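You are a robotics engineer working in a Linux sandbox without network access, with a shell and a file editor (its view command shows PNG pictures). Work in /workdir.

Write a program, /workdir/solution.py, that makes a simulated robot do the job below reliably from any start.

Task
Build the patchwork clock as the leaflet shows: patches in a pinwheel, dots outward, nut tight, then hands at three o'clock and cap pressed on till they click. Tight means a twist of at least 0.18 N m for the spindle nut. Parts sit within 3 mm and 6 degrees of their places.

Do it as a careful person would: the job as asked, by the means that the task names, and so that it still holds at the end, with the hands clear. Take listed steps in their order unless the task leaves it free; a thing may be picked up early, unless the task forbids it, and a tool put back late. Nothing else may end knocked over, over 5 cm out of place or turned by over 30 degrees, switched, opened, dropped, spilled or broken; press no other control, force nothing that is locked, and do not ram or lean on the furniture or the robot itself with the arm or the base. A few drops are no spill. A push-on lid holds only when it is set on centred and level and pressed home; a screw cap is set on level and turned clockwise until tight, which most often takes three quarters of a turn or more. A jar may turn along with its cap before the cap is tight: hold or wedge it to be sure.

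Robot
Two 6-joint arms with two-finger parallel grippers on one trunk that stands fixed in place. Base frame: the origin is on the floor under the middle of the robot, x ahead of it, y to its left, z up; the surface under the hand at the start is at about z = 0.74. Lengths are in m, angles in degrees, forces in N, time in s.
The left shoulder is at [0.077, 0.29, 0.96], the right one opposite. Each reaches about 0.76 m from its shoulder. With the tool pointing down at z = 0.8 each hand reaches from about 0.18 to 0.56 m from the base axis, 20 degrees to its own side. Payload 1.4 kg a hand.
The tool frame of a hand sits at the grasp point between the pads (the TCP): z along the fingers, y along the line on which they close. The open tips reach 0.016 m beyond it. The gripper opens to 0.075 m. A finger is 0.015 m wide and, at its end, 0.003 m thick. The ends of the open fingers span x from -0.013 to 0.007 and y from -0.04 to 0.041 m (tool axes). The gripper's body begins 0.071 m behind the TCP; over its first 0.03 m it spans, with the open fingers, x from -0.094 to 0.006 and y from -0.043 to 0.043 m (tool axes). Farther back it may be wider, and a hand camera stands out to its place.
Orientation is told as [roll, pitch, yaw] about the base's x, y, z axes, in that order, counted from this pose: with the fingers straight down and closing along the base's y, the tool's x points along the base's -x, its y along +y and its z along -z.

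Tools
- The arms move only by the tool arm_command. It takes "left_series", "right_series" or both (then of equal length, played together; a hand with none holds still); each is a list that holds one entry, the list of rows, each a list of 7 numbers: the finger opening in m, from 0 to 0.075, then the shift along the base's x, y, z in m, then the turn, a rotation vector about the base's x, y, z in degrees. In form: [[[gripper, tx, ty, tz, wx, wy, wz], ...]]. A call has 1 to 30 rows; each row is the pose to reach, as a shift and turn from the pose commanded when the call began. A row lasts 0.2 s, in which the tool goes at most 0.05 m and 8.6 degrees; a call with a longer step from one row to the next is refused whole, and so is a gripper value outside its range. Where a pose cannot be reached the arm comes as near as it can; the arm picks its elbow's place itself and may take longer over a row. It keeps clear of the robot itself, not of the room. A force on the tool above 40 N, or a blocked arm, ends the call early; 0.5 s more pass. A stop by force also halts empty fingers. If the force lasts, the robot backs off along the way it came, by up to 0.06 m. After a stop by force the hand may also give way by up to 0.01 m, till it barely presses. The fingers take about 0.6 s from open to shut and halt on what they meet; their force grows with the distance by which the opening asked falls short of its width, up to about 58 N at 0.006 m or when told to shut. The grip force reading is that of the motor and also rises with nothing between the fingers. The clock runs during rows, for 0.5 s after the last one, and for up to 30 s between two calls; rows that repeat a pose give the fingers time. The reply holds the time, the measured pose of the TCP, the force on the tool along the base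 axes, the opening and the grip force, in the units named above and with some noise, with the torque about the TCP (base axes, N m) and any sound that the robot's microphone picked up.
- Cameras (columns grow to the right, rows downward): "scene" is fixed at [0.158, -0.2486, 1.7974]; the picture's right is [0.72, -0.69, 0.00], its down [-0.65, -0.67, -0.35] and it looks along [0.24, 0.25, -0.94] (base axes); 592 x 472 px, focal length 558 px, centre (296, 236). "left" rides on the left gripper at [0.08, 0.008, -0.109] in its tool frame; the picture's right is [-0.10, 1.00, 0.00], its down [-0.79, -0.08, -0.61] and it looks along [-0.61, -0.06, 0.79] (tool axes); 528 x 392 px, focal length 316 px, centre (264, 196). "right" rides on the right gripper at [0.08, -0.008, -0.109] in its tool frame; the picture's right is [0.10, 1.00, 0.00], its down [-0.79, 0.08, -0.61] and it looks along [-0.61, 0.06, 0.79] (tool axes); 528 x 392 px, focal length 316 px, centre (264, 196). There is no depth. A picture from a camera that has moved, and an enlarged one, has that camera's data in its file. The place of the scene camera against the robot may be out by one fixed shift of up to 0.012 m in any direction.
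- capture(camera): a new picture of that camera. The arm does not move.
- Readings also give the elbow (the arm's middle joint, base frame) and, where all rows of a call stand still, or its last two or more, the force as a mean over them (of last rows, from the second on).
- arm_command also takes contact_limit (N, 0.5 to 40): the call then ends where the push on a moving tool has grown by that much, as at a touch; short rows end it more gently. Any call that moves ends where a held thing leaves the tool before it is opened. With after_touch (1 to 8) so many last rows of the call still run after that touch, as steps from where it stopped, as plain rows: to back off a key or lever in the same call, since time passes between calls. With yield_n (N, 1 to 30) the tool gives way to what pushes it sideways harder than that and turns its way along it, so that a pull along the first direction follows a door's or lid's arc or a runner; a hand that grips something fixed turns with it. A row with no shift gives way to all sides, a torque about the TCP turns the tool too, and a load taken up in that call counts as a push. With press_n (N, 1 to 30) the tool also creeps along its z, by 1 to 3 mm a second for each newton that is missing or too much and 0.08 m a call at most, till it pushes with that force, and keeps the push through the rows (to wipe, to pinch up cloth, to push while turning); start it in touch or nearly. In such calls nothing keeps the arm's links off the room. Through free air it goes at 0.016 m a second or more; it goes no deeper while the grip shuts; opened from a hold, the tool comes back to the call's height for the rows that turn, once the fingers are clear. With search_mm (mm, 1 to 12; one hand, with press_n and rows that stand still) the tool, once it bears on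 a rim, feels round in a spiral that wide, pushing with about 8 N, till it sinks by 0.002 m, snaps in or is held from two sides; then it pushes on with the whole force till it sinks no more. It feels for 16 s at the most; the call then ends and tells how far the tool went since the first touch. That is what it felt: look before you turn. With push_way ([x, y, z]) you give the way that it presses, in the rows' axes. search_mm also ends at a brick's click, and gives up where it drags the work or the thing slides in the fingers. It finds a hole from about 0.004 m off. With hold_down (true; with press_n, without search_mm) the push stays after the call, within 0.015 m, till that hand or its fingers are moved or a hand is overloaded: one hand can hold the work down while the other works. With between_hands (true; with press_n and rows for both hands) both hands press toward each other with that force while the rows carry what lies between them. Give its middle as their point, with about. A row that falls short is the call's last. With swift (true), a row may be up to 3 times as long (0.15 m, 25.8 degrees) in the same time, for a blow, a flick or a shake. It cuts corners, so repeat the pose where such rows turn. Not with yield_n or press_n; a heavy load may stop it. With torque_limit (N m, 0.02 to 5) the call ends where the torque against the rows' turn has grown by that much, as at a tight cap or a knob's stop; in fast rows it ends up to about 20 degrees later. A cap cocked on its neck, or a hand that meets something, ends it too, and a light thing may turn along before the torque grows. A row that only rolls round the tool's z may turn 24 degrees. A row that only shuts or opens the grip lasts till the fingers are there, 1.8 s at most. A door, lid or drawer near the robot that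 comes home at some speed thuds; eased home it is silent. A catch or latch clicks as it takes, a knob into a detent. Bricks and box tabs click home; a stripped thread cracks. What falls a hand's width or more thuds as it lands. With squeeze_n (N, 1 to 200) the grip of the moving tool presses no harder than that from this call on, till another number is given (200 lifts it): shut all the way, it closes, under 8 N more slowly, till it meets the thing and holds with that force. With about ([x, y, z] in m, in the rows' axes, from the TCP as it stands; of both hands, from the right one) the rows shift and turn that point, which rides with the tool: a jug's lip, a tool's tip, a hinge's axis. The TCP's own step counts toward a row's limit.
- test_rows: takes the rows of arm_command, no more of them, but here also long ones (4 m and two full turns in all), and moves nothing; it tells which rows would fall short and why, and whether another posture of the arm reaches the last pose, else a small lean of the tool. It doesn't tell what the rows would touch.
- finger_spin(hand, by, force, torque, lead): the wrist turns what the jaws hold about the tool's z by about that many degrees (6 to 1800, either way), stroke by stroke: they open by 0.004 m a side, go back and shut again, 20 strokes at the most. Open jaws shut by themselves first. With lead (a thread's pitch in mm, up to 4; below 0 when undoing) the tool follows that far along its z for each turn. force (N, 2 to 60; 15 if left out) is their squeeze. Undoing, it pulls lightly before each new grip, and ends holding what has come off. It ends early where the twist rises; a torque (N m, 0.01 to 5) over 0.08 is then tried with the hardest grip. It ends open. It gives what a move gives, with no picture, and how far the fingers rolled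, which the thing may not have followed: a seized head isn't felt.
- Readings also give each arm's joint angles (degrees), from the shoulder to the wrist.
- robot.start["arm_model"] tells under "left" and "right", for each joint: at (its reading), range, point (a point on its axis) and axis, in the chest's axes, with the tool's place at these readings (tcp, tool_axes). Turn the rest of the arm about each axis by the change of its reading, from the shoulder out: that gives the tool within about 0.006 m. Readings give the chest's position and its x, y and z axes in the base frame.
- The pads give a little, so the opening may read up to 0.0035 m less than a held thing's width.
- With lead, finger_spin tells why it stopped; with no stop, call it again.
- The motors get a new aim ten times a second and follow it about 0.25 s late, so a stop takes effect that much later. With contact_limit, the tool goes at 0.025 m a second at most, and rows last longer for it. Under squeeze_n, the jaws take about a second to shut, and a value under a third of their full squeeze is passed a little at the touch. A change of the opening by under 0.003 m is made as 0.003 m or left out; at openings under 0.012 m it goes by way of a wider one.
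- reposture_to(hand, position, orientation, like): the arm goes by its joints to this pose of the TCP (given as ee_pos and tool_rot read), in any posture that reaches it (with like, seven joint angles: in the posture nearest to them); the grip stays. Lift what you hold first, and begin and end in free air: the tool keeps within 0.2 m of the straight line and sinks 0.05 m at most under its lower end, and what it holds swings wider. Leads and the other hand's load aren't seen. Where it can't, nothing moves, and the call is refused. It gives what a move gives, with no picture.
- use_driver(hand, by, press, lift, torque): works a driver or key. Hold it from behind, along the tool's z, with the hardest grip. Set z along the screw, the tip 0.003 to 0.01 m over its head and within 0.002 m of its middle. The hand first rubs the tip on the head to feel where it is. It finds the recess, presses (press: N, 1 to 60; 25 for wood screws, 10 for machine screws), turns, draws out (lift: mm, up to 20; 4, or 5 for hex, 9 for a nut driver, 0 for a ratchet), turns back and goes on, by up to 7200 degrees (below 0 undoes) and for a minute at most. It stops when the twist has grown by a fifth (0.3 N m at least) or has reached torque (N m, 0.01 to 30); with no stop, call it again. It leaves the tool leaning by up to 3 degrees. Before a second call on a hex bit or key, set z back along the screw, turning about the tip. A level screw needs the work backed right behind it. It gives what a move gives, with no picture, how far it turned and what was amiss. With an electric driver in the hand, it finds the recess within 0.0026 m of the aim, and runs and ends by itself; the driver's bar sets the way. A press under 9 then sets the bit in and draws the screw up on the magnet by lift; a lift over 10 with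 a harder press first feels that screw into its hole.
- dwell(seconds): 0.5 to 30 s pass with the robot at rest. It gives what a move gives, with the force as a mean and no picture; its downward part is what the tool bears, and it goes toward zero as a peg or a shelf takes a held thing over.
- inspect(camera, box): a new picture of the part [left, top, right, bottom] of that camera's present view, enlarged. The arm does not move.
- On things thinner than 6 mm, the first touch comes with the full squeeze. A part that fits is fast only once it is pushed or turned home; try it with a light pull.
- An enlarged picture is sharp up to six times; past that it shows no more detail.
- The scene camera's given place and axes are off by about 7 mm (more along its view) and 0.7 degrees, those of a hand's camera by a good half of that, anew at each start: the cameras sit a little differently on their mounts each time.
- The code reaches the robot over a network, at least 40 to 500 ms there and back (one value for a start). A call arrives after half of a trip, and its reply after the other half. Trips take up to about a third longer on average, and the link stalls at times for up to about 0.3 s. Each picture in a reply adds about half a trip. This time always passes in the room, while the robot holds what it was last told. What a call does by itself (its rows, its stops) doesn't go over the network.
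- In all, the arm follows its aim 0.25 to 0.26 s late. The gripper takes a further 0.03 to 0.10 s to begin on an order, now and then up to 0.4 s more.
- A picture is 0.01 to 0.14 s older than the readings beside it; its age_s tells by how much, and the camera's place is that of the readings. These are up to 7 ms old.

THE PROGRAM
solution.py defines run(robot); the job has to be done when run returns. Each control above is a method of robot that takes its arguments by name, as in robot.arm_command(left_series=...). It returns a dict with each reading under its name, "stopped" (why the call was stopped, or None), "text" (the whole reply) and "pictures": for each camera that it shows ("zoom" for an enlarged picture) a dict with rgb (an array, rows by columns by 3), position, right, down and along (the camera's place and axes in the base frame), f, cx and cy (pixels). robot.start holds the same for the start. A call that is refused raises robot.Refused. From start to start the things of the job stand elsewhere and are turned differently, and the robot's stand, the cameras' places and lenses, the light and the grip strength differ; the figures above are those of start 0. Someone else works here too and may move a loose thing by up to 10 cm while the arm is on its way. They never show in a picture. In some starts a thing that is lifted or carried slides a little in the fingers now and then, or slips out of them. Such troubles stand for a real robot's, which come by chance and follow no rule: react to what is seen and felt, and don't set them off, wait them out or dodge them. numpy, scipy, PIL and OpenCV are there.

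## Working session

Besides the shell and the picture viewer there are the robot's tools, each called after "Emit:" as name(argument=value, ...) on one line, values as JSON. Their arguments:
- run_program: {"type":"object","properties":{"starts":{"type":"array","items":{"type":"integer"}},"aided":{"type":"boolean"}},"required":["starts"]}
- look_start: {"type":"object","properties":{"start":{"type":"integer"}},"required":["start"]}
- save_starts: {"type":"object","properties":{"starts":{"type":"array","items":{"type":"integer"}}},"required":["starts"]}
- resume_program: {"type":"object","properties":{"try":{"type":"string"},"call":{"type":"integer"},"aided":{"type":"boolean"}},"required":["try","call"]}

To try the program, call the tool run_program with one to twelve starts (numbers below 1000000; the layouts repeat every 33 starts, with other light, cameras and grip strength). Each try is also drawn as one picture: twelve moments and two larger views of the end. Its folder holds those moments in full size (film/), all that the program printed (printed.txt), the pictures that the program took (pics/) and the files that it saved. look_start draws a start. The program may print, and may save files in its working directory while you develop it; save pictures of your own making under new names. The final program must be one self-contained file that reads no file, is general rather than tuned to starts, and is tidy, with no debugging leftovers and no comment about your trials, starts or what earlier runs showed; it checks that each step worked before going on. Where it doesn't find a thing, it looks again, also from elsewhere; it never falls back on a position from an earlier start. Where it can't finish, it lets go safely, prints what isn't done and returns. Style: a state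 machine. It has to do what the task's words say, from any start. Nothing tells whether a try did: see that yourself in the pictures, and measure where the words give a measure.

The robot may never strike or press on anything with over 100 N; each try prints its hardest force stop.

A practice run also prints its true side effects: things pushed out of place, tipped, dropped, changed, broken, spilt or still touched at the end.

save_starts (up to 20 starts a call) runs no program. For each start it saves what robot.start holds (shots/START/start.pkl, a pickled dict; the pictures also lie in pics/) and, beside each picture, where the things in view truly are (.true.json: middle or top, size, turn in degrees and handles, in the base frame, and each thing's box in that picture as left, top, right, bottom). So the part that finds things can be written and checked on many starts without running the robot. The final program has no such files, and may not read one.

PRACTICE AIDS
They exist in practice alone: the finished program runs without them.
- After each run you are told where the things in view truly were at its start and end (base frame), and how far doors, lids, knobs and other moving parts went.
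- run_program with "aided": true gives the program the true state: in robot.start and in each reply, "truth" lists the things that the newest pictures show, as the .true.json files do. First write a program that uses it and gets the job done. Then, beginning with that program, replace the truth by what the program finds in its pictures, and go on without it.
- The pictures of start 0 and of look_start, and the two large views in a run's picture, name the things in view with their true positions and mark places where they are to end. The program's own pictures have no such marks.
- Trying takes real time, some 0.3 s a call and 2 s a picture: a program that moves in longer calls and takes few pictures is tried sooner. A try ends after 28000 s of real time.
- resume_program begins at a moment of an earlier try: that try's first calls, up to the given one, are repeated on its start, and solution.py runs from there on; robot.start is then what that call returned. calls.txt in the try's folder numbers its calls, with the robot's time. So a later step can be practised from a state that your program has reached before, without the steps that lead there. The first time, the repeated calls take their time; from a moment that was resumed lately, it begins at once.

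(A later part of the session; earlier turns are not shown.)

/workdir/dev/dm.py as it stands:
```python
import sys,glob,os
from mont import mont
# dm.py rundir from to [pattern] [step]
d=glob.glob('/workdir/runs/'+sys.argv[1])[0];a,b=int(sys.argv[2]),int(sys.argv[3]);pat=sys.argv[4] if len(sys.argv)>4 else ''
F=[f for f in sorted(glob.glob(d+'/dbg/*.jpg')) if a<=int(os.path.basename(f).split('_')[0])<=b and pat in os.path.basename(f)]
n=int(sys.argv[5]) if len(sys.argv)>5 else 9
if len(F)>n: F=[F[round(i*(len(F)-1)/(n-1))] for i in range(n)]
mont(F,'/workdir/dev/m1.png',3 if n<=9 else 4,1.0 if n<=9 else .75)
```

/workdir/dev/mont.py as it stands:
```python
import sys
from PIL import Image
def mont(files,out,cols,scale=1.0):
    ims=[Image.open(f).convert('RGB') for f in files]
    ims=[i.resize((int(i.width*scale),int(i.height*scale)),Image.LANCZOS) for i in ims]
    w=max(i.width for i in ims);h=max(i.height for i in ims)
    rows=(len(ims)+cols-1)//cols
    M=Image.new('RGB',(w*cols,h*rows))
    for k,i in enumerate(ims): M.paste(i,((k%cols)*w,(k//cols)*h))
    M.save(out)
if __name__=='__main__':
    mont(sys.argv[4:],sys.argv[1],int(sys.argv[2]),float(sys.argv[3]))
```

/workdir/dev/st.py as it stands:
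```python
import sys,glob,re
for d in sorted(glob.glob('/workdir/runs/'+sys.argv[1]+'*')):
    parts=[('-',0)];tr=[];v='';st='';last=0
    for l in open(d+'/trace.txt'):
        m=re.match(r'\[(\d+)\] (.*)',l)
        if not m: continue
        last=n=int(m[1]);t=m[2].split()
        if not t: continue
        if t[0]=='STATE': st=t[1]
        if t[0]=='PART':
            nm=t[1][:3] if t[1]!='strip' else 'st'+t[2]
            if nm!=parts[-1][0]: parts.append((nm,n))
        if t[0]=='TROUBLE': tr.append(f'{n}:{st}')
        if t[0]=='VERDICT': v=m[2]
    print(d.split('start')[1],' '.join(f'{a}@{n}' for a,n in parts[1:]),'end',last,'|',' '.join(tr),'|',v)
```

Emit:
run_program(starts=[206,210,211,212,213,214,215,216,217,218,219,220], aided=true)

```text
start 206: the program ran to its end; ended at 2269 s after 1726 calls; force stops 1, the hardest at 40 N; side effects: none; picture: runs/056_start206/film.png
truly, at the start (base frame, m): clock board middle [0.45, 0.157, 0.782], turned -93.0 degrees; clock patch middle [0.369, 0.337, 0.758], turned 115.0 degrees; clock patch middle [0.352, 0.47, 0.755], turned -80.0 degrees; clock patch middle [0.584, 0.356, 0.752], turned -6.0 degrees; clock patch middle [0.548, 0.453, 0.758], turned 80.0 degrees; hour strip middle [0.355, 0.04, 0.748], turned 124.0 degrees; hour strip middle [0.55, -0.052, 0.753], turned -90.0 degrees; hour strip middle [0.578, 0.023, 0.753], turned -19.0 degrees; hour strip middle [0.536, -0.185, 0.753], turned 145.0 degrees; centre square middle [0.495, 0.025, 0.755], turned 88.0 degrees; spindle nut middle [0.439, -0.071, 0.75], turned 147.0 degrees; hour hand middle [0.361, -0.022, 0.753], turned 163.0 degrees; minute hand middle [0.399, -0.121, 0.757], turned -98.0 degrees; spindle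 cap middle [0.46, -0.15, 0.752], turned 180.0 degrees; patch board middle [0.465, 0.365, 0.743], turned -90.0 degrees; clock parts board middle [0.48, -0.08, 0.746], turned -90.0 degrees
truly, at the end (base frame, m): clock board middle [0.448, 0.157, 0.782], turned -93.0 degrees; clock patch middle [0.48, 0.196, 0.776], turned -93.0 degrees; clock patch middle [0.474, 0.114, 0.776], turned 177.0 degrees; clock patch middle [0.393, 0.119, 0.776], turned 87.0 degrees; clock patch middle [0.398, 0.2, 0.776], turned -3.0 degrees; hour strip middle [0.439, 0.198, 0.771], turned -3.0 degrees; hour strip middle [0.396, 0.16, 0.771], turned 87.0 degrees; hour strip middle [0.434, 0.117, 0.771], turned 177.0 degrees; hour strip middle [0.477, 0.155, 0.771], turned -93.0 degrees; centre square middle [0.437, 0.158, 0.779], turned 86.0 degrees; spindle nut middle [0.436, 0.157, 0.792], turned 161.0 degrees; hour hand middle [0.435, 0.139, 0.803], turned -93.0 degrees; minute hand middle [0.466, 0.156, 0.813], turned -93.0 degrees; spindle cap middle [0.436, 0.157, 0.825], turned 156.0 degrees; patch board middle [0.46, 0.366, 0.743], turned -91.0 degrees; clock parts board middle [0.488, -0.086, 0.746], turned -92.0 degrees
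While in state 'pick': the left arm does not get to where it should
While in state 'pick': the left arm does not get to where it should
While in state 'pick': the left arm does not get to where it should
While in state 'pick': the left arm does not get to where it should
While in state 'pick': the left arm was stopped: stopped in row 7 (left hand): the force on the tool passed its limit at 40 N (the readings are from after the stop); the commanded pose is now the measured one
While in state 'pick': the left arm does not get to where it should
The clock is built.

start 210: the program ran to its end; ended at 1783 s after 1214 calls; force stops 0; side effects: none; picture: runs/056_start210/film.png
truly, at the start (base frame, m): clock board middle [0.45, 0.05, 0.782], turned -91.0 degrees; clock patch middle [0.413, 0.246, 0.758], turned -19.0 degrees; clock patch middle [0.282, 0.303, 0.752], turned -89.0 degrees; clock patch middle [0.548, 0.205, 0.758], turned 117.0 degrees; clock patch middle [0.518, 0.325, 0.758], turned 93.0 degrees; hour strip middle [0.532, -0.146, 0.753], turned 38.0 degrees; hour strip middle [0.584, -0.266, 0.753], turned -178.0 degrees; hour strip middle [0.55, -0.208, 0.753], turned -90.0 degrees; hour strip middle [0.526, -0.267, 0.753], turned 131.0 degrees; centre square middle [0.437, -0.078, 0.755], turned -98.0 degrees; spindle nut middle [0.473, -0.161, 0.75], turned 15.0 degrees; hour hand middle [0.385, -0.114, 0.757], turned -90.0 degrees; minute hand middle [0.34, -0.239, 0.745], turned 148.0 degrees; spindle cap middle [0.454, -0.231, 0.752], turned -70.0 degrees; patch board middle [0.456, 0.262, 0.743], turned -95.0 degrees; clock parts board middle [0.48, -0.18, 0.746], turned -90.0 degrees
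truly, at the end (base frame, m): clock board middle [0.449, 0.047, 0.782], turned -90.0 degrees; clock patch middle [0.477, 0.088, 0.776], turned -91.0 degrees; clock patch middle [0.477, 0.006, 0.776], turned 180.0 degrees; clock patch middle [0.396, 0.007, 0.776], turned 89.0 degrees; clock patch middle [0.396, 0.089, 0.776], turned 0.0 degrees; hour strip middle [0.396, 0.048, 0.771], turned 90.0 degrees; hour strip middle [0.437, 0.088, 0.771], turned -1.0 degrees; hour strip middle [0.477, 0.047, 0.771], turned -91.0 degrees; hour strip middle [0.436, 0.007, 0.771], turned 179.0 degrees; centre square middle [0.436, 0.047, 0.779], turned 0.0 degrees; spindle nut middle [0.437, 0.048, 0.792], turned 77.0 degrees; hour hand middle [0.437, 0.029, 0.803], turned -90.0 degrees; minute hand middle [0.467, 0.047, 0.813], turned -90.0 degrees; spindle cap middle [0.437, 0.048, 0.825], turned -77.0 degrees; patch board middle [0.456, 0.262, 0.743], turned -95.0 degrees; clock parts board middle [0.48, -0.18, 0.746], turned -90.0 degrees
The clock is built.

start 211: the program ran to its end; ended at 2300 s after 1474 calls; force stops 0; side effects: none; picture: runs/056_start211/film.png
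truly, at the start (base frame, m): clock board middle [0.441, 0.057, 0.782], turned -88.0 degrees; clock patch middle [0.416, 0.195, 0.758], turned 171.0 degrees; clock patch middle [0.384, 0.371, 0.757], turned 23.0 degrees; clock patch middle [0.538, 0.247, 0.758], turned 175.0 degrees; clock patch middle [0.577, 0.358, 0.755], turned 94.0 degrees; hour strip middle [0.548, -0.102, 0.753], turned -86.0 degrees; hour strip middle [0.545, -0.165, 0.753], turned -61.0 degrees; hour strip middle [0.556, -0.214, 0.753], turned -86.0 degrees; hour strip middle [0.56, -0.27, 0.753], turned -86.0 degrees; centre square middle [0.47, -0.093, 0.755], turned 126.0 degrees; spindle nut middle [0.48, -0.182, 0.75], turned 46.0 degrees; hour hand middle [0.358, -0.111, 0.75], turned -121.0 degrees; minute hand middle [0.401, -0.231, 0.758], turned 103.0 degrees; spindle cap middle [0.492, -0.28, 0.752], turned -119.0 degrees; clock parts board middle [0.484, -0.191, 0.746], turned -86.0 degrees; patch board middle [0.465, 0.265, 0.743], turned -90.0 degrees
truly, at the end (base frame, m): clock board middle [0.438, 0.055, 0.782], turned -87.0 degrees; clock patch middle [0.465, 0.097, 0.776], turned -87.0 degrees; clock patch middle [0.469, 0.016, 0.776], turned -177.0 degrees; clock patch middle [0.388, 0.012, 0.776], turned 93.0 degrees; clock patch middle [0.384, 0.093, 0.776], turned 3.0 degrees; hour strip middle [0.467, 0.057, 0.771], turned -87.0 degrees; hour strip middle [0.424, 0.095, 0.771], turned 3.0 degrees; hour strip middle [0.386, 0.053, 0.771], turned 93.0 degrees; hour strip middle [0.428, 0.014, 0.771], turned -177.0 degrees; centre square middle [0.426, 0.054, 0.779], turned 92.0 degrees; spindle nut middle [0.426, 0.055, 0.792], turned 75.0 degrees; hour hand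 middle [0.427, 0.036, 0.803], turned -87.0 degrees; minute hand middle [0.456, 0.056, 0.813], turned -87.0 degrees; spindle cap middle [0.426, 0.055, 0.825], turned -76.0 degrees; patch board middle [0.465, 0.265, 0.743], turned -90.0 degrees; clock parts board middle [0.484, -0.191, 0.746], turned -86.0 degrees
The clock is built.

start 212: the program ran to its end; ended at 1710 s after 1143 calls; force stops 0; side effects: none; picture: runs/056_start212/film.png
truly, at the start (base frame, m): clock board middle [0.476, 0.039, 0.782], turned -91.0 degrees; clock patch middle [0.404, 0.189, 0.758], turned 71.0 degrees; clock patch middle [0.369, 0.327, 0.758], turned 102.0 degrees; clock patch middle [0.503, 0.184, 0.758], turned -145.0 degrees; clock patch middle [0.545, 0.352, 0.758], turned 51.0 degrees; hour strip middle [0.559, -0.117, 0.753], turned -92.0 degrees; hour strip middle [0.558, -0.173, 0.753], turned -92.0 degrees; hour strip middle [0.556, -0.229, 0.753], turned -92.0 degrees; hour strip middle [0.554, -0.285, 0.753], turned -92.0 degrees; centre square middle [0.505, -0.113, 0.755], turned -75.0 degrees; spindle nut middle [0.467, -0.198, 0.75], turned 178.0 degrees; hour hand middle [0.431, -0.132, 0.75], turned -91.0 degrees; minute hand middle [0.289, -0.222, 0.744], turned 80.0 degrees; spindle cap middle [0.451, -0.279, 0.752], turned -38.0 degrees; clock parts board middle [0.487, -0.199, 0.746], turned -92.0 degrees; patch board middle [0.465, 0.265, 0.743], turned -90.0 degrees
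truly, at the end (base frame, m): clock board middle [0.475, 0.038, 0.782], turned -91.0 degrees; clock patch middle [0.504, 0.078, 0.776], turned -91.0 degrees; clock patch middle [0.503, -0.003, 0.776], turned 179.0 degrees; clock patch middle [0.421, -0.002, 0.776], turned 89.0 degrees; clock patch middle [0.423, 0.079, 0.776], turned -1.0 degrees; hour strip middle [0.463, 0.078, 0.771], turned -1.0 degrees; hour strip middle [0.503, 0.037, 0.771], turned -90.0 degrees; hour strip middle [0.422, 0.039, 0.771], turned 89.0 degrees; hour strip middle [0.462, -0.003, 0.771], turned 179.0 degrees; centre square middle [0.463, 0.037, 0.779], turned -91.0 degrees; spindle nut middle [0.463, 0.038, 0.792], turned 172.0 degrees; hour hand middle [0.462, 0.019, 0.803], turned -91.0 degrees; minute hand middle [0.493, 0.037, 0.813], turned -91.0 degrees; spindle cap middle [0.463, 0.038, 0.825], turned -63.0 degrees; patch board middle [0.465, 0.265, 0.743], turned -90.0 degrees; clock parts board middle [0.487, -0.199, 0.746], turned -92.0 degrees
The clock is built.

start 213: the program ran to its end; ended at 1758 s after 1572 calls; force stops 1, the hardest at 40 N; side effects: none; picture: runs/056_start213/film.png
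truly, at the start (base frame, m): clock board middle [0.493, 0.007, 0.782], turned -85.0 degrees; clock patch middle [0.444, 0.158, 0.758], turned -52.0 degrees; clock patch middle [0.455, 0.303, 0.758], turned 113.0 degrees; clock patch middle [0.636, 0.162, 0.752], turned -169.0 degrees; hour strip middle [0.475, -0.146, 0.753], turned 163.0 degrees; hour strip middle [0.637, -0.127, 0.753], turned -103.0 degrees; hour strip middle [0.595, -0.253, 0.753], turned -93.0 degrees; hour strip middle [0.565, -0.326, 0.753], turned -13.0 degrees; centre square middle [0.525, -0.121, 0.755], turned 55.0 degrees; spindle nut middle [0.504, -0.254, 0.75], turned -116.0 degrees; hour hand middle [0.435, -0.149, 0.757], turned -93.0 degrees; minute hand middle [0.429, -0.266, 0.757], turned 177.0 degrees; spindle cap middle [0.508, -0.32, 0.752], turned -11.0 degrees; patch board middle [0.515, 0.215, 0.743], turned -90.0 degrees; clock parts board middle [0.526, -0.221, 0.746], turned -93.0 degrees
truly, at the end (base frame, m): clock board middle [0.493, 0.006, 0.782], turned -85.0 degrees; clock patch middle [0.518, 0.049, 0.776], turned -85.0 degrees; clock patch middle [0.525, -0.032, 0.776], turned -175.0 degrees; clock patch middle [0.444, -0.039, 0.776], turned 95.0 degrees; clock patch middle [0.437, 0.042, 0.776], turned 5.0 degrees; hour strip middle [0.441, 0.002, 0.771], turned 95.0 degrees; hour strip middle [0.477, 0.046, 0.771], turned 5.0 degrees; hour strip middle [0.521, 0.009, 0.771], turned -85.0 degrees; hour strip middle [0.485, -0.035, 0.771], turned -175.0 degrees; centre square middle [0.481, 0.006, 0.779], turned 95.0 degrees; spindle nut middle [0.481, 0.005, 0.792], turned -91.0 degrees; hour hand middle [0.482, -0.013, 0.803], turned -85.0 degrees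; minute hand middle [0.511, 0.008, 0.813], turned -85.0 degrees; spindle cap middle [0.481, 0.005, 0.825], turned 44.0 degrees; clock parts board middle [0.526, -0.221, 0.746], turned -93.0 degrees; patch board middle [0.515, 0.215, 0.743], turned -90.0 degrees
truly, parts that move: pink mailer left inner wall turns from 90 (shut) to 0 (open) degrees: 0 at the start, 0 to 0 on the way, 0 at the end
While in state 'release': the left arm was stopped: stopped in row 2 (left hand): the force on the tool passed its limit at 40 N (the readings are from after the stop); the commanded pose is now the measured one
The clock is built.

start 214: the program ran to its end; ended at 1698 s after 1507 calls; force stops 0; side effects: none; picture: runs/056_start214/film.png
truly, at the start (base frame, m): clock board middle [0.504, -0.006, 0.782], turned -90.0 degrees; clock patch middle [0.412, 0.141, 0.758], turned 118.0 degrees; clock patch middle [0.428, 0.235, 0.758], turned 103.0 degrees; clock patch middle [0.57, 0.14, 0.758], turned 161.0 degrees; clock patch middle [0.57, 0.288, 0.758], turned 138.0 degrees; hour strip middle [0.6, -0.146, 0.753], turned -90.0 degrees; hour strip middle [0.472, -0.299, 0.753], turned 1.0 degrees; hour strip middle [0.633, -0.264, 0.753], turned 64.0 degrees; hour strip middle [0.623, -0.205, 0.753], turned -86.0 degrees; centre square middle [0.516, -0.21, 0.755], turned 2.0 degrees; spindle nut middle [0.512, -0.266, 0.75], turned -177.0 degrees; hour hand middle [0.443, -0.16, 0.759], turned -159.0 degrees; minute hand middle [0.4, -0.274, 0.752], turned 113.0 degrees; spindle cap middle [0.551, -0.323, 0.752], turned 116.0 degrees; clock parts board middle [0.53, -0.23, 0.746], turned -90.0 degrees; patch board middle [0.498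, 0.222, 0.743], turned -88.0 degrees
truly, at the end (base frame, m): clock board middle [0.501, -0.006, 0.782], turned -86.0 degrees; clock patch middle [0.526, 0.036, 0.776], turned -86.0 degrees; clock patch middle [0.532, -0.045, 0.776], turned -176.0 degrees; clock patch middle [0.451, -0.051, 0.776], turned 94.0 degrees; clock patch middle [0.445, 0.03, 0.776], turned 4.0 degrees; hour strip middle [0.529, -0.004, 0.771], turned -85.0 degrees; hour strip middle [0.492, -0.048, 0.771], turned -175.0 degrees; hour strip middle [0.448, -0.011, 0.771], turned 94.0 degrees; hour strip middle [0.486, 0.033, 0.771], turned 4.0 degrees; centre square middle [0.489, -0.007, 0.779], turned 5.0 degrees; spindle nut middle [0.489, -0.007, 0.792], turned -125.0 degrees; hour hand middle [0.49, -0.026, 0.803], turned -86.0 degrees; minute hand middle [0.519, -0.005, 0.813], turned -86.0 degrees; spindle cap middle [0.489, -0.007, 0.825], turned 162.0 degrees; patch board middle [0.498, 0.222, 0.743], turned -88.0 degrees; clock parts board middle [0.53, -0.23, 0.746], turned -90.0 degrees
The clock is built.

start 215: the program ran to its end; ended at 1580 s after 1321 calls; force stops 0; side effects: none; picture: runs/056_start215/film.png
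truly, at the start (base frame, m): clock board middle [0.469, 0.095, 0.782], turned -90.0 degrees; clock patch middle [0.361, 0.292, 0.757], turned -134.0 degrees; clock patch middle [0.378, 0.42, 0.757], turned 13.0 degrees; clock patch middle [0.51, 0.287, 0.758], turned -153.0 degrees; clock patch middle [0.548, 0.373, 0.758], turned 173.0 degrees; hour strip middle [0.549, -0.037, 0.753], turned -86.0 degrees; hour strip middle [0.581, -0.074, 0.753], turned -93.0 degrees; hour strip middle [0.444, -0.034, 0.753], turned 159.0 degrees; hour strip middle [0.529, -0.208, 0.753], turned 162.0 degrees; centre square middle [0.434, -0.223, 0.755], turned 89.0 degrees; spindle nut middle [0.475, -0.132, 0.75], turned -78.0 degrees; hour hand middle [0.374, -0.055, 0.757], turned 115.0 degrees; minute hand middle [0.234, -0.134, 0.744], turned -28.0 degrees; spindle cap middle [0.48, -0.224, 0.752], turned 38.0 degrees; patch board middle [0.465, 0.315, 0.743], turned -90.0 degrees; clock parts board middle [0.484, -0.125, 0.746], turned -86.0 degrees
truly, at the end (base frame, m): clock board middle [0.47, 0.094, 0.782], turned -90.0 degrees; clock patch middle [0.498, 0.134, 0.776], turned -90.0 degrees; clock patch middle [0.498, 0.053, 0.776], turned 180.0 degrees; clock patch middle [0.417, 0.053, 0.776], turned 90.0 degrees; clock patch middle [0.417, 0.134, 0.776], turned 0.0 degrees; hour strip middle [0.417, 0.094, 0.771], turned 90.0 degrees; hour strip middle [0.457, 0.134, 0.771], turned 0.0 degrees; hour strip middle [0.498, 0.094, 0.771], turned -90.0 degrees; hour strip middle [0.457, 0.053, 0.771], turned 180.0 degrees; centre square middle [0.457, 0.094, 0.779], turned -91.0 degrees; spindle nut middle [0.458, 0.094, 0.792], turned -71.0 degrees; hour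 hand middle [0.458, 0.075, 0.803], turned -90.0 degrees; minute hand middle [0.488, 0.094, 0.813], turned -90.0 degrees; spindle cap middle [0.458, 0.094, 0.825], turned 110.0 degrees; patch board middle [0.465, 0.315, 0.743], turned -90.0 degrees; clock parts board middle [0.484, -0.125, 0.746], turned -86.0 degrees
The clock is built.

start 216: the program ran to its end; ended at 1888 s after 1437 calls; force stops 0; side effects: none; picture: runs/056_start216/film.png
truly, at the start (base frame, m): clock board middle [0.457, 0.107, 0.782], turned 89.0 degrees; clock patch middle [0.415, 0.257, 0.758], turned -10.0 degrees; clock patch middle [0.393, 0.36, 0.758], turned -87.0 degrees; clock patch middle [0.527, 0.284, 0.758], turned -104.0 degrees; clock patch middle [0.608, 0.397, 0.752], turned 126.0 degrees; hour strip middle [0.527, -0.037, 0.753], turned -163.0 degrees; hour strip middle [0.551, -0.102, 0.753], turned -91.0 degrees; hour strip middle [0.55, -0.158, 0.753], turned -91.0 degrees; hour strip middle [0.505, -0.23, 0.753], turned 10.0 degrees; centre square middle [0.426, -0.234, 0.755], turned 64.0 degrees; spindle nut middle [0.479, -0.146, 0.75], turned 82.0 degrees; hour hand middle [0.393, -0.023, 0.76], turned 175.0 degrees; minute hand middle [0.321, -0.168, 0.744], turned 12.0 degrees; spindle cap middle [0.459, -0.198, 0.752], turned 179.0 degrees; patch board middle [0.445, 0.313, 0.743], turned -87.0 degrees
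truly, at the end (base frame, m): clock board middle [0.456, 0.109, 0.782], turned 88.0 degrees; clock patch middle [0.427, 0.069, 0.776], turned 88.0 degrees; clock patch middle [0.429, 0.15, 0.776], turned -2.0 degrees; clock patch middle [0.51, 0.148, 0.776], turned -92.0 degrees; clock patch middle [0.507, 0.067, 0.776], turned 178.0 degrees; hour strip middle [0.509, 0.107, 0.771], turned -92.0 degrees; hour strip middle [0.428, 0.11, 0.771], turned 88.0 degrees; hour strip middle [0.47, 0.149, 0.771], turned -2.0 degrees; hour strip middle [0.467, 0.068, 0.771], turned 179.0 degrees; centre square middle [0.469, 0.109, 0.779], turned 86.0 degrees; spindle nut middle [0.468, 0.108, 0.792], turned 12.0 degrees; hour hand middle [0.469, 0.127, 0.803], turned 89.0 degrees; minute hand middle [0.438, 0.109, 0.813], turned 88.0 degrees; spindle cap middle [0.468, 0.108, 0.825], turned 116.0 degrees; patch board middle [0.445, 0.313, 0.743], turned -87.0 degrees; clock parts board middle [0.48, -0.128, 0.746], turned -91.0 degrees
The clock is built.

start 217: the program ran to its end; ended at 2179 s after 1504 calls; force stops 0; side effects: none; picture: runs/056_start217/film.png
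truly, at the start (base frame, m): clock board middle [0.46, -0.01, 0.782], turned -91.0 degrees; clock patch middle [0.433, 0.128, 0.758], turned 99.0 degrees; clock patch middle [0.356, 0.259, 0.756], turned -102.0 degrees; clock patch middle [0.598, 0.207, 0.752], turned 132.0 degrees; clock patch middle [0.515, 0.265, 0.758], turned 0.0 degrees; hour strip middle [0.585, -0.154, 0.753], turned 110.0 degrees; hour strip middle [0.55, -0.202, 0.753], turned -90.0 degrees; hour strip middle [0.56, -0.26, 0.753], turned -87.0 degrees; hour strip middle [0.421, -0.334, 0.753], turned 166.0 degrees; centre square middle [0.49, -0.337, 0.755], turned -90.0 degrees; spindle nut middle [0.492, -0.263, 0.75], turned -29.0 degrees; hour hand middle [0.437, -0.188, 0.75], turned -41.0 degrees; minute hand middle [0.365, -0.278, 0.755], turned -86.0 degrees; spindle cap middle [0.46, -0.3, 0.752], turned 180.0 degrees; patch board middle [0.465, 0.215, 0.743], turned -90.0 degrees; clock parts board middle [0.48, -0.23, 0.746], turned -90.0 degrees
truly, at the end (base frame, m): clock board middle [0.459, -0.01, 0.782], turned -91.0 degrees; clock patch middle [0.489, 0.03, 0.776], turned -91.0 degrees; clock patch middle [0.487, -0.051, 0.776], turned 179.0 degrees; clock patch middle [0.406, -0.05, 0.776], turned 89.0 degrees; clock patch middle [0.407, 0.032, 0.776], turned -1.0 degrees; hour strip middle [0.447, -0.05, 0.771], turned 179.0 degrees; hour strip middle [0.448, 0.031, 0.771], turned -1.0 degrees; hour strip middle [0.487, -0.011, 0.771], turned -91.0 degrees; hour strip middle [0.407, -0.009, 0.771], turned 89.0 degrees; centre square middle [0.447, -0.009, 0.779], turned -2.0 degrees; spindle nut middle [0.447, -0.01, 0.792], turned 8.0 degrees; hour hand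 middle [0.447, -0.028, 0.803], turned -91.0 degrees; minute hand middle [0.477, -0.01, 0.813], turned -91.0 degrees; spindle cap middle [0.447, -0.01, 0.825], turned -125.0 degrees; clock parts board middle [0.48, -0.23, 0.746], turned -90.0 degrees; patch board middle [0.465, 0.215, 0.743], turned -90.0 degrees
While in state 'pick': the left arm was stopped: stopped in row 8 (left hand): the held thing left the tool; the commanded pose is now the measured one
While in state 'insert': the yellow patch does not go in
The clock is built.

start 218: the program ran to its end; ended at 1810 s after 1225 calls; force stops 0; side effects: none; picture: runs/056_start218/film.png
truly, at the start (base frame, m): clock board middle [0.457, -0.05, 0.782], turned -90.0 degrees; clock patch middle [0.371, 0.081, 0.758], turned -103.0 degrees; clock patch middle [0.369, 0.254, 0.758], turned 19.0 degrees; clock patch middle [0.582, 0.111, 0.752], turned -7.0 degrees; clock patch middle [0.558, 0.25, 0.758], turned 126.0 degrees; hour strip middle [0.556, -0.178, 0.753], turned 138.0 degrees; hour strip middle [0.501, -0.283, 0.753], turned 177.0 degrees; hour strip middle [0.565, -0.296, 0.753], turned 80.0 degrees; hour strip middle [0.554, -0.379, 0.753], turned 108.0 degrees; centre square middle [0.424, -0.383, 0.755], turned 153.0 degrees; spindle nut middle [0.45, -0.218, 0.75], turned -161.0 degrees; hour hand middle [0.393, -0.205, 0.757], turned -94.0 degrees; minute hand middle [0.325, -0.325, 0.744], turned 140.0 degrees; spindle cap middle [0.491, -0.356, 0.752], turned 52.0 degrees; clock parts board middle [0.483, -0.277, 0.746], turned -94.0 degrees; patch board middle [0.465, 0.165, 0.743], turned -90.0 degrees
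truly, at the end (base frame, m): clock board middle [0.456, -0.051, 0.782], turned -90.0 degrees; clock patch middle [0.484, -0.01, 0.776], turned -90.0 degrees; clock patch middle [0.484, -0.091, 0.776], turned 180.0 degrees; clock patch middle [0.403, -0.091, 0.776], turned 90.0 degrees; clock patch middle [0.403, -0.01, 0.776], turned 0.0 degrees; hour strip middle [0.404, -0.051, 0.771], turned 90.0 degrees; hour strip middle [0.444, -0.092, 0.771], turned 180.0 degrees; hour strip middle [0.444, -0.011, 0.771], turned 0.0 degrees; hour strip middle [0.484, -0.051, 0.771], turned -90.0 degrees; centre square middle [0.445, -0.051, 0.779], turned 179.0 degrees; spindle nut middle [0.444, -0.051, 0.792], turned 33.0 degrees; hour hand middle [0.444, -0.069, 0.803], turned -90.0 degrees; minute hand middle [0.474, -0.051, 0.813], turned -91.0 degrees; spindle cap middle [0.444, -0.051, 0.825], turned 104.0 degrees; clock parts board middle [0.483, -0.277, 0.746], turned -94.0 degrees; patch board middle [0.465, 0.165, 0.743], turned -90.0 degrees
The clock is built.

start 219: the program ran to its end; ended at 1716 s after 1217 calls; force stops 0; side effects: none; picture: runs/056_start219/film.png
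truly, at the start (base frame, m): clock board middle [0.444, 0.05, 0.782], turned -88.0 degrees; clock patch middle [0.387, 0.227, 0.758], turned -75.0 degrees; clock patch middle [0.385, 0.321, 0.758], turned -62.0 degrees; clock patch middle [0.557, 0.195, 0.758], turned -171.0 degrees; clock patch middle [0.499, 0.36, 0.758], turned -53.0 degrees; hour strip middle [0.477, -0.081, 0.753], turned -165.0 degrees; hour strip middle [0.55, -0.152, 0.753], turned -90.0 degrees; hour strip middle [0.589, -0.072, 0.753], turned -158.0 degrees; hour strip middle [0.483, -0.286, 0.753], turned -81.0 degrees; centre square middle [0.423, -0.084, 0.755], turned 16.0 degrees; spindle nut middle [0.46, -0.18, 0.75], turned 180.0 degrees; hour hand middle [0.352, -0.094, 0.744], turned 79.0 degrees; minute hand middle [0.349, -0.216, 0.752], turned 89.0 degrees; spindle cap middle [0.436, -0.218, 0.752], turned -50.0 degrees; patch board middle [0.465, 0.265, 0.743], turned -90.0 degrees; clock parts board middle [0.48, -0.18, 0.746], turned -90.0 degrees
truly, at the end (base frame, m): clock board middle [0.445, 0.048, 0.782], turned -89.0 degrees; clock patch middle [0.472, 0.089, 0.776], turned -89.0 degrees; clock patch middle [0.474, 0.008, 0.776], turned -178.0 degrees; clock patch middle [0.393, 0.007, 0.776], turned 91.0 degrees; clock patch middle [0.391, 0.088, 0.776], turned 1.0 degrees; hour strip middle [0.392, 0.047, 0.771], turned 91.0 degrees; hour strip middle [0.473, 0.049, 0.771], turned -89.0 degrees; hour strip middle [0.433, 0.008, 0.771], turned -179.0 degrees; hour strip middle [0.432, 0.089, 0.771], turned 1.0 degrees; centre square middle [0.432, 0.048, 0.779], turned 1.0 degrees; spindle nut middle [0.433, 0.048, 0.792], turned -92.0 degrees; hour hand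 middle [0.433, 0.03, 0.803], turned -89.0 degrees; minute hand middle [0.463, 0.049, 0.813], turned -89.0 degrees; spindle cap middle [0.433, 0.048, 0.825], turned 49.0 degrees; patch board middle [0.465, 0.265, 0.743], turned -90.0 degrees; clock parts board middle [0.48, -0.18, 0.746], turned -90.0 degrees
The clock is built.

start 220: the program ran to its end; ended at 1616 s after 1347 calls; force stops 0; side effects: none; picture: runs/056_start220/film.png
truly, at the start (base frame, m): clock board middle [0.475, 0.041, 0.782], turned -92.0 degrees; clock patch middle [0.376, 0.192, 0.758], turned 150.0 degrees; clock patch middle [0.382, 0.32, 0.758], turned -98.0 degrees; clock patch middle [0.501, 0.189, 0.758], turned 23.0 degrees; clock patch middle [0.546, 0.361, 0.758], turned 96.0 degrees; hour strip middle [0.423, -0.117, 0.753], turned 2.0 degrees; hour strip middle [0.55, -0.152, 0.753], turned -90.0 degrees; hour strip middle [0.55, -0.208, 0.753], turned -90.0 degrees; hour strip middle [0.536, -0.279, 0.753], turned -2.0 degrees; centre square middle [0.51, -0.082, 0.755], turned 176.0 degrees; spindle nut middle [0.476, -0.133, 0.75], turned -1.0 degrees; hour hand middle [0.385, -0.114, 0.757], turned -90.0 degrees; minute hand middle [0.336, -0.201, 0.744], turned 37.0 degrees; spindle cap middle [0.47, -0.28, 0.752], turned 147.0 degrees; patch board middle [0.465, 0.265, 0.743], turned -90.0 degrees; clock parts board middle [0.48, -0.18, 0.746], turned -90.0 degrees
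truly, at the end (base frame, m): clock board middle [0.476, 0.04, 0.782], turned -92.0 degrees; clock patch middle [0.505, 0.08, 0.776], turned -92.0 degrees; clock patch middle [0.503, -0.002, 0.776], turned 179.0 degrees; clock patch middle [0.422, 0.001, 0.776], turned 88.0 degrees; clock patch middle [0.424, 0.082, 0.776], turned -2.0 degrees; hour strip middle [0.504, 0.039, 0.771], turned -92.0 degrees; hour strip middle [0.423, 0.041, 0.771], turned 88.0 degrees; hour strip middle [0.464, 0.081, 0.771], turned -2.0 degrees; hour strip middle [0.462, 0.0, 0.771], turned 178.0 degrees; centre square middle [0.464, 0.041, 0.779], turned 178.0 degrees; spindle nut middle [0.464, 0.04, 0.792], turned 3.0 degrees; hour hand middle [0.463, 0.022, 0.803], turned -92.0 degrees; minute hand middle [0.494, 0.04, 0.813], turned -92.0 degrees; spindle cap middle [0.464, 0.04, 0.825], turned -177.0 degrees; patch board middle [0.465, 0.265, 0.743], turned -90.0 degrees; clock parts board middle [0.48, -0.18, 0.746], turned -90.0 degrees
The clock is built.
```

```bash
cd /workdir && python3 dev/st.py 056; dev/tr 056_start206 0 5000 'PART|TROUBLE|^.*\] plan |staging|righting|approach [0-9]' 170 | sed -n '1,200p' | awk '/hour hand/{f=1} f' | head -40
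```

```text
206 cen@160 st4@251 st1@279 st2@619 st3@690 st4@764 red@833 tea@940 yel@1020 blu@1110 nut@1230 hou@1492 min@1564 cap@1623 end 1726 | 319:pick 367:pick 416:pick 464:pick 486:pick 535:pick | VERDICT OK
210 cen@157 st1@228 st2@287 st3@340 st4@396 red@493 tea@555 yel@628 blu@707 nut@757 hou@997 min@1063 cap@1145 end 1214 |  | VERDICT OK
211 cen@141 st1@287 st2@344 st3@395 st4@458 red@533 tea@630 yel@688 blu@927 nut@1017 hou@1246 min@1318 cap@1388 end 1474 |  | VERDICT OK
212 cen@151 st1@213 st2@266 st3@317 st4@389 red@457 tea@530 yel@592 blu@651 nut@718 hou@944 min@1008 cap@1058 end 1143 |  | VERDICT OK
213 cen@147 st1@270 st2@343 st3@439 st4@507 red@623 tea@726 yel@826 blu@958 nut@1048 hou@1381 min@1448 cap@1503 end 1572 | 1375:release | VERDICT OK
214 cen@163 st1@300 st2@355 st3@415 st4@473 red@568 tea@650 yel@798 blu@886 nut@943 hou@1282 min@1349 cap@1422 end 1507 |  | VERDICT OK
215 cen@168 st1@268 st2@349 st3@423 st4@482 red@544 tea@592 yel@656 blu@766 nut@846 hou@1070 min@1140 cap@1248 end 1321 |  | VERDICT OK
216 cen@154 st1@262 st2@328 st3@430 st4@509 red@598 tea@677 yel@747 blu@848 nut@950 hou@1174 min@1254 cap@1315 end 1437 |  | VERDICT OK
217 cen@163 st1@217 st2@260 st3@312 st4@461 red@522 tea@647 yel@750 blu@992 nut@1063 hou@1304 min@1368 cap@1432 end 1504 | 548:pick 950:insert | VERDICT OK
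218 cen@157 st1@224 st2@278 st3@334 st4@422 red@499 tea@563 yel@637 blu@735 nut@802 hou@1027 min@1099 cap@1153 end 1225 |  | VERDICT OK
219 cen@159 st1@244 st2@298 st3@387 st4@466 red@527 tea@588 yel@637 blu@697 nut@793 hou@1028 min@1092 cap@1161 end 1217 |  | VERDICT OK
220 cen@155 st1@223 st2@297 st3@372 st4@463 red@535 tea@598 yel@655 blu@715 nut@778 hou@1038 min@1128 cap@1268 end 1347 |  | VERDICT OK
[1492] PART hour hand 1
[1499] plan left 0.56 open 33.68 [-0.5 -0. 17.3] q [-47.39 51.53 77.92 40.36 11.46 27.33] pitch -0.00
[1502] approach 0.78 [0. 0. 0.09 -0.41 -0.51 0.28] [-0.21 -2. -0.7 0. 0. 0.] 0.00
[1564] PART minute hand 1
[1564] plan left 1.33 open 31.70 [-1.81 0. 18.54] q [-54. 64.34 55.76 48.33 12.63 43.68] pitch 18.00
[1567] approach 0.88 [0. 0. -2.39 -0. -0. 0.2] [6.58 -3.89 16.55 -0.75 0.08 -0.] 0.00
[1623] PART cap 1
[1623] plan right 3.42 open 29.90 [0.25 -0.07 17.89] q [23.92 49.13 85.05 43.65 3.89 71.45] pitch 6.00
[1628] approach 0.87 [0. 0. 0. 0. 0. 0.] [-0.85 -0.58 2.41 -0.49 0.46 -0.] 0.00
[1639] staging right 0.40 open 29.96 [280. 0. 740.]
[1645] PART cap 2
[1645] plan left 0.35 open 29.81 [-0.26 0. 17.89] q [-55.88 40.69 102.34 33.4 -3.26 -33.2] pitch 6.00
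[1650] approach 0.94 [0. -0. 0. 0. 0. 0.] [2.27 -4.44 1.91 -0.78 0.2 -0.] 0.00
```

```bash
cd /workdir && dev/tr 056_start206 251 625 'PART|TROUBLE|\] plan |staging|righting|approach [0-9]|lost' 170 | head -50; dev/tr 056_start206 283 320 'steer' 100; cd dev; python3 dm.py 056_start206 280 490 'strip 1' 12
```

```text
[251] PART strip 4 1
[279] PART strip 1 1
[279] plan left 1.23 open 38.60 [-0.26 -0. 17.89] q [-39.33 27.37 147.2 -33.08 -17.63 -101.8] pitch 6.00
[286] approach 0.84 [0.47 0.06 0.6 -1.9 0.47 -1.29] [-1.08 -1.62 -15.1 0. 0. 0.] 0.41
[319] TROUBLE the left arm does not get to where it should
[320] PART strip 1 2
[330] PART strip 1 3
[330] plan left 2.34 open 38.60 [11.03 0. 18.31] q [-34.27 28.24 147.16 -37.94 -3.68 74.65] pitch 12.00
[334] approach 0.77 [-0.12 -0.11 0.03 -0.13 0.06 0.13] [0.08 -0.91 -11.94 0. 0. 0.] 0.19
[367] TROUBLE the left arm does not get to where it should
[368] PART strip 1 4
[378] PART strip 1 5
[378] plan left 2.83 open 38.60 [-0.26 -0. 17.89] q [-39.05 27.28 147.67 -33.4 -17.81 -102.62] pitch 6.00
[383] approach 0.79 [0.66 -0.41 0.21 -1.1 0.3 -0.67] [-0.32 -2.25 -13.47 0. 0. 0.] 0.19
[416] TROUBLE the left arm does not get to where it should
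[417] PART strip 1 6
[427] PART strip 1 7
[427] plan left 3.89 open 38.60 [11.03 -0. 18.31] q [-34.19 28.24 147.05 -37.78 -3.76 74.57] pitch 12.00
[431] approach 0.77 [-0.58 0.1 -0. 0.02 0.01 0.1] [0.21 -1.41 -12.03 0. 0. 0.] 0.20
[464] TROUBLE the left arm does not get to where it should
[465] PART strip 1 8
[475] PART strip 1 9
[475] plan left 4.32 open 38.60 [-0.26 0. 17.89] q [-39.14 27.35 147.75 -33.66 -17.65 -102.62] pitch 6.00
[480] approach 0.80 [0.61 -0.38 0.31 -1.43 0.47 -0.87] [-0.25 -2.6 -13.84 0. 0. 0.] 0.18
[486] TROUBLE the left arm was stopped: stopped in row 7 (left hand): the force on the tool passed its limit at 40 N (the readings are from after the stop); the commanded
[487] PART strip 1 10
[497] PART strip 1 11
[497] plan left 4.61 open 38.60 [4.57 0. 18.06] q [-55.67 34.39 146.35 -42.37 19.2 -89.81] pitch -20.00
[502] approach 0.77 [0. 0. 0.07 -1.33 -0.51 0.59] [0.51 -0.67 -11.94 0. 0. 0.] 0.09
[535] TROUBLE the left arm does not get to where it should
[536] PART strip 1 12
[546] PART strip 1 13
[546] plan left 1.81 open 38.60 [7.42 0. 17.93] q [-31.46 44. 94.56 43.12 -9.93 88.89] pitch -10.00
[550] lost near hour hand 0.27
[550] approach 0.90 [0. 0. 0. -0. -0. -0.65] [-1.3 -1.61 -11.66 -0.27 -0.22 -0.] 0.00
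[619] PART strip 2 1
[619] plan right 4.10 open 38.60 [-2.6 0. 18.58] q [29.04 62.87 56.43 38.9 -12.79 -26.32] pitch 24.00
[625] approach 0.94 [-1.85 1.36 -0. -0. -0. -1.68] [7.6 -9.56 -2.29 -0.73 0.14 0.] 0.00
[288] steer [-0.64 1.57 0.9 -0.25 0.2 0.54]
[290] steer [-0.83 1.16 1.33 -0.46 0.27 0.63]
[292] steer [-0.73 -3.52 -7.44 0.06 0.13 -0.52]
[294] steer [-0.51 -4.1 -7.84 0.91 0.92 -0.79]
[296] steer [-0.65 -4.29 -8.41 2. 2.28 -0.96]
[298] steer [-0.52 -4.12 -8.32 1.24 2.24 -0.37]
[300] steer [-0.66 -4.15 -8.33 1.05 2.01 -0.3]
[302] steer [-0.71 -4.19 -8.34 1.06 1.93 -0.43]
[304] steer [-0.77 -4.42 -8.51 1.01 1.86 -0.63]
[306] steer [-0.83 -4.48 -8.58 0.97 1.8 -0.71]
[308] steer [-0.86 -4.49 -8.58 0.88 1.78 -0.7]
[310] steer [-0.84 -4.11 -8.32 0.79 1.67 -0.45]
[312] steer [-0.33 -4.74 -8.71 2.25 2.96 -0.67]
[314] steer [-0.56 -4.2 -8.38 1.51 2.12 -0.49]
[316] steer [-0.85 -4.33 -8.45 1.15 1.69 -0.43]
[318] steer [-0.9 -4.29 -8.45 0.96 1.7 -0.53]Traceback (most recent call last):
  File "/workdir/dev/dm.py", line 8, in <module>
    mont(F,'/workdir/dev/m1.png',3 if n<=9 else 4,1.0 if n<=9 else .75)
    ~~~~^^^^^^^^^^^^^^^^^^^^^^^^^^^^^^^^^^^^^^^^^^^^^^^^^^^^^^^^^^^^^^^
  File "/workdir/dev/mont.py", line 6, in mont
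    w=max(i.width for i in ims);h=max(i.height for i in ims)
ValueError: max() iterable argument is empty
```

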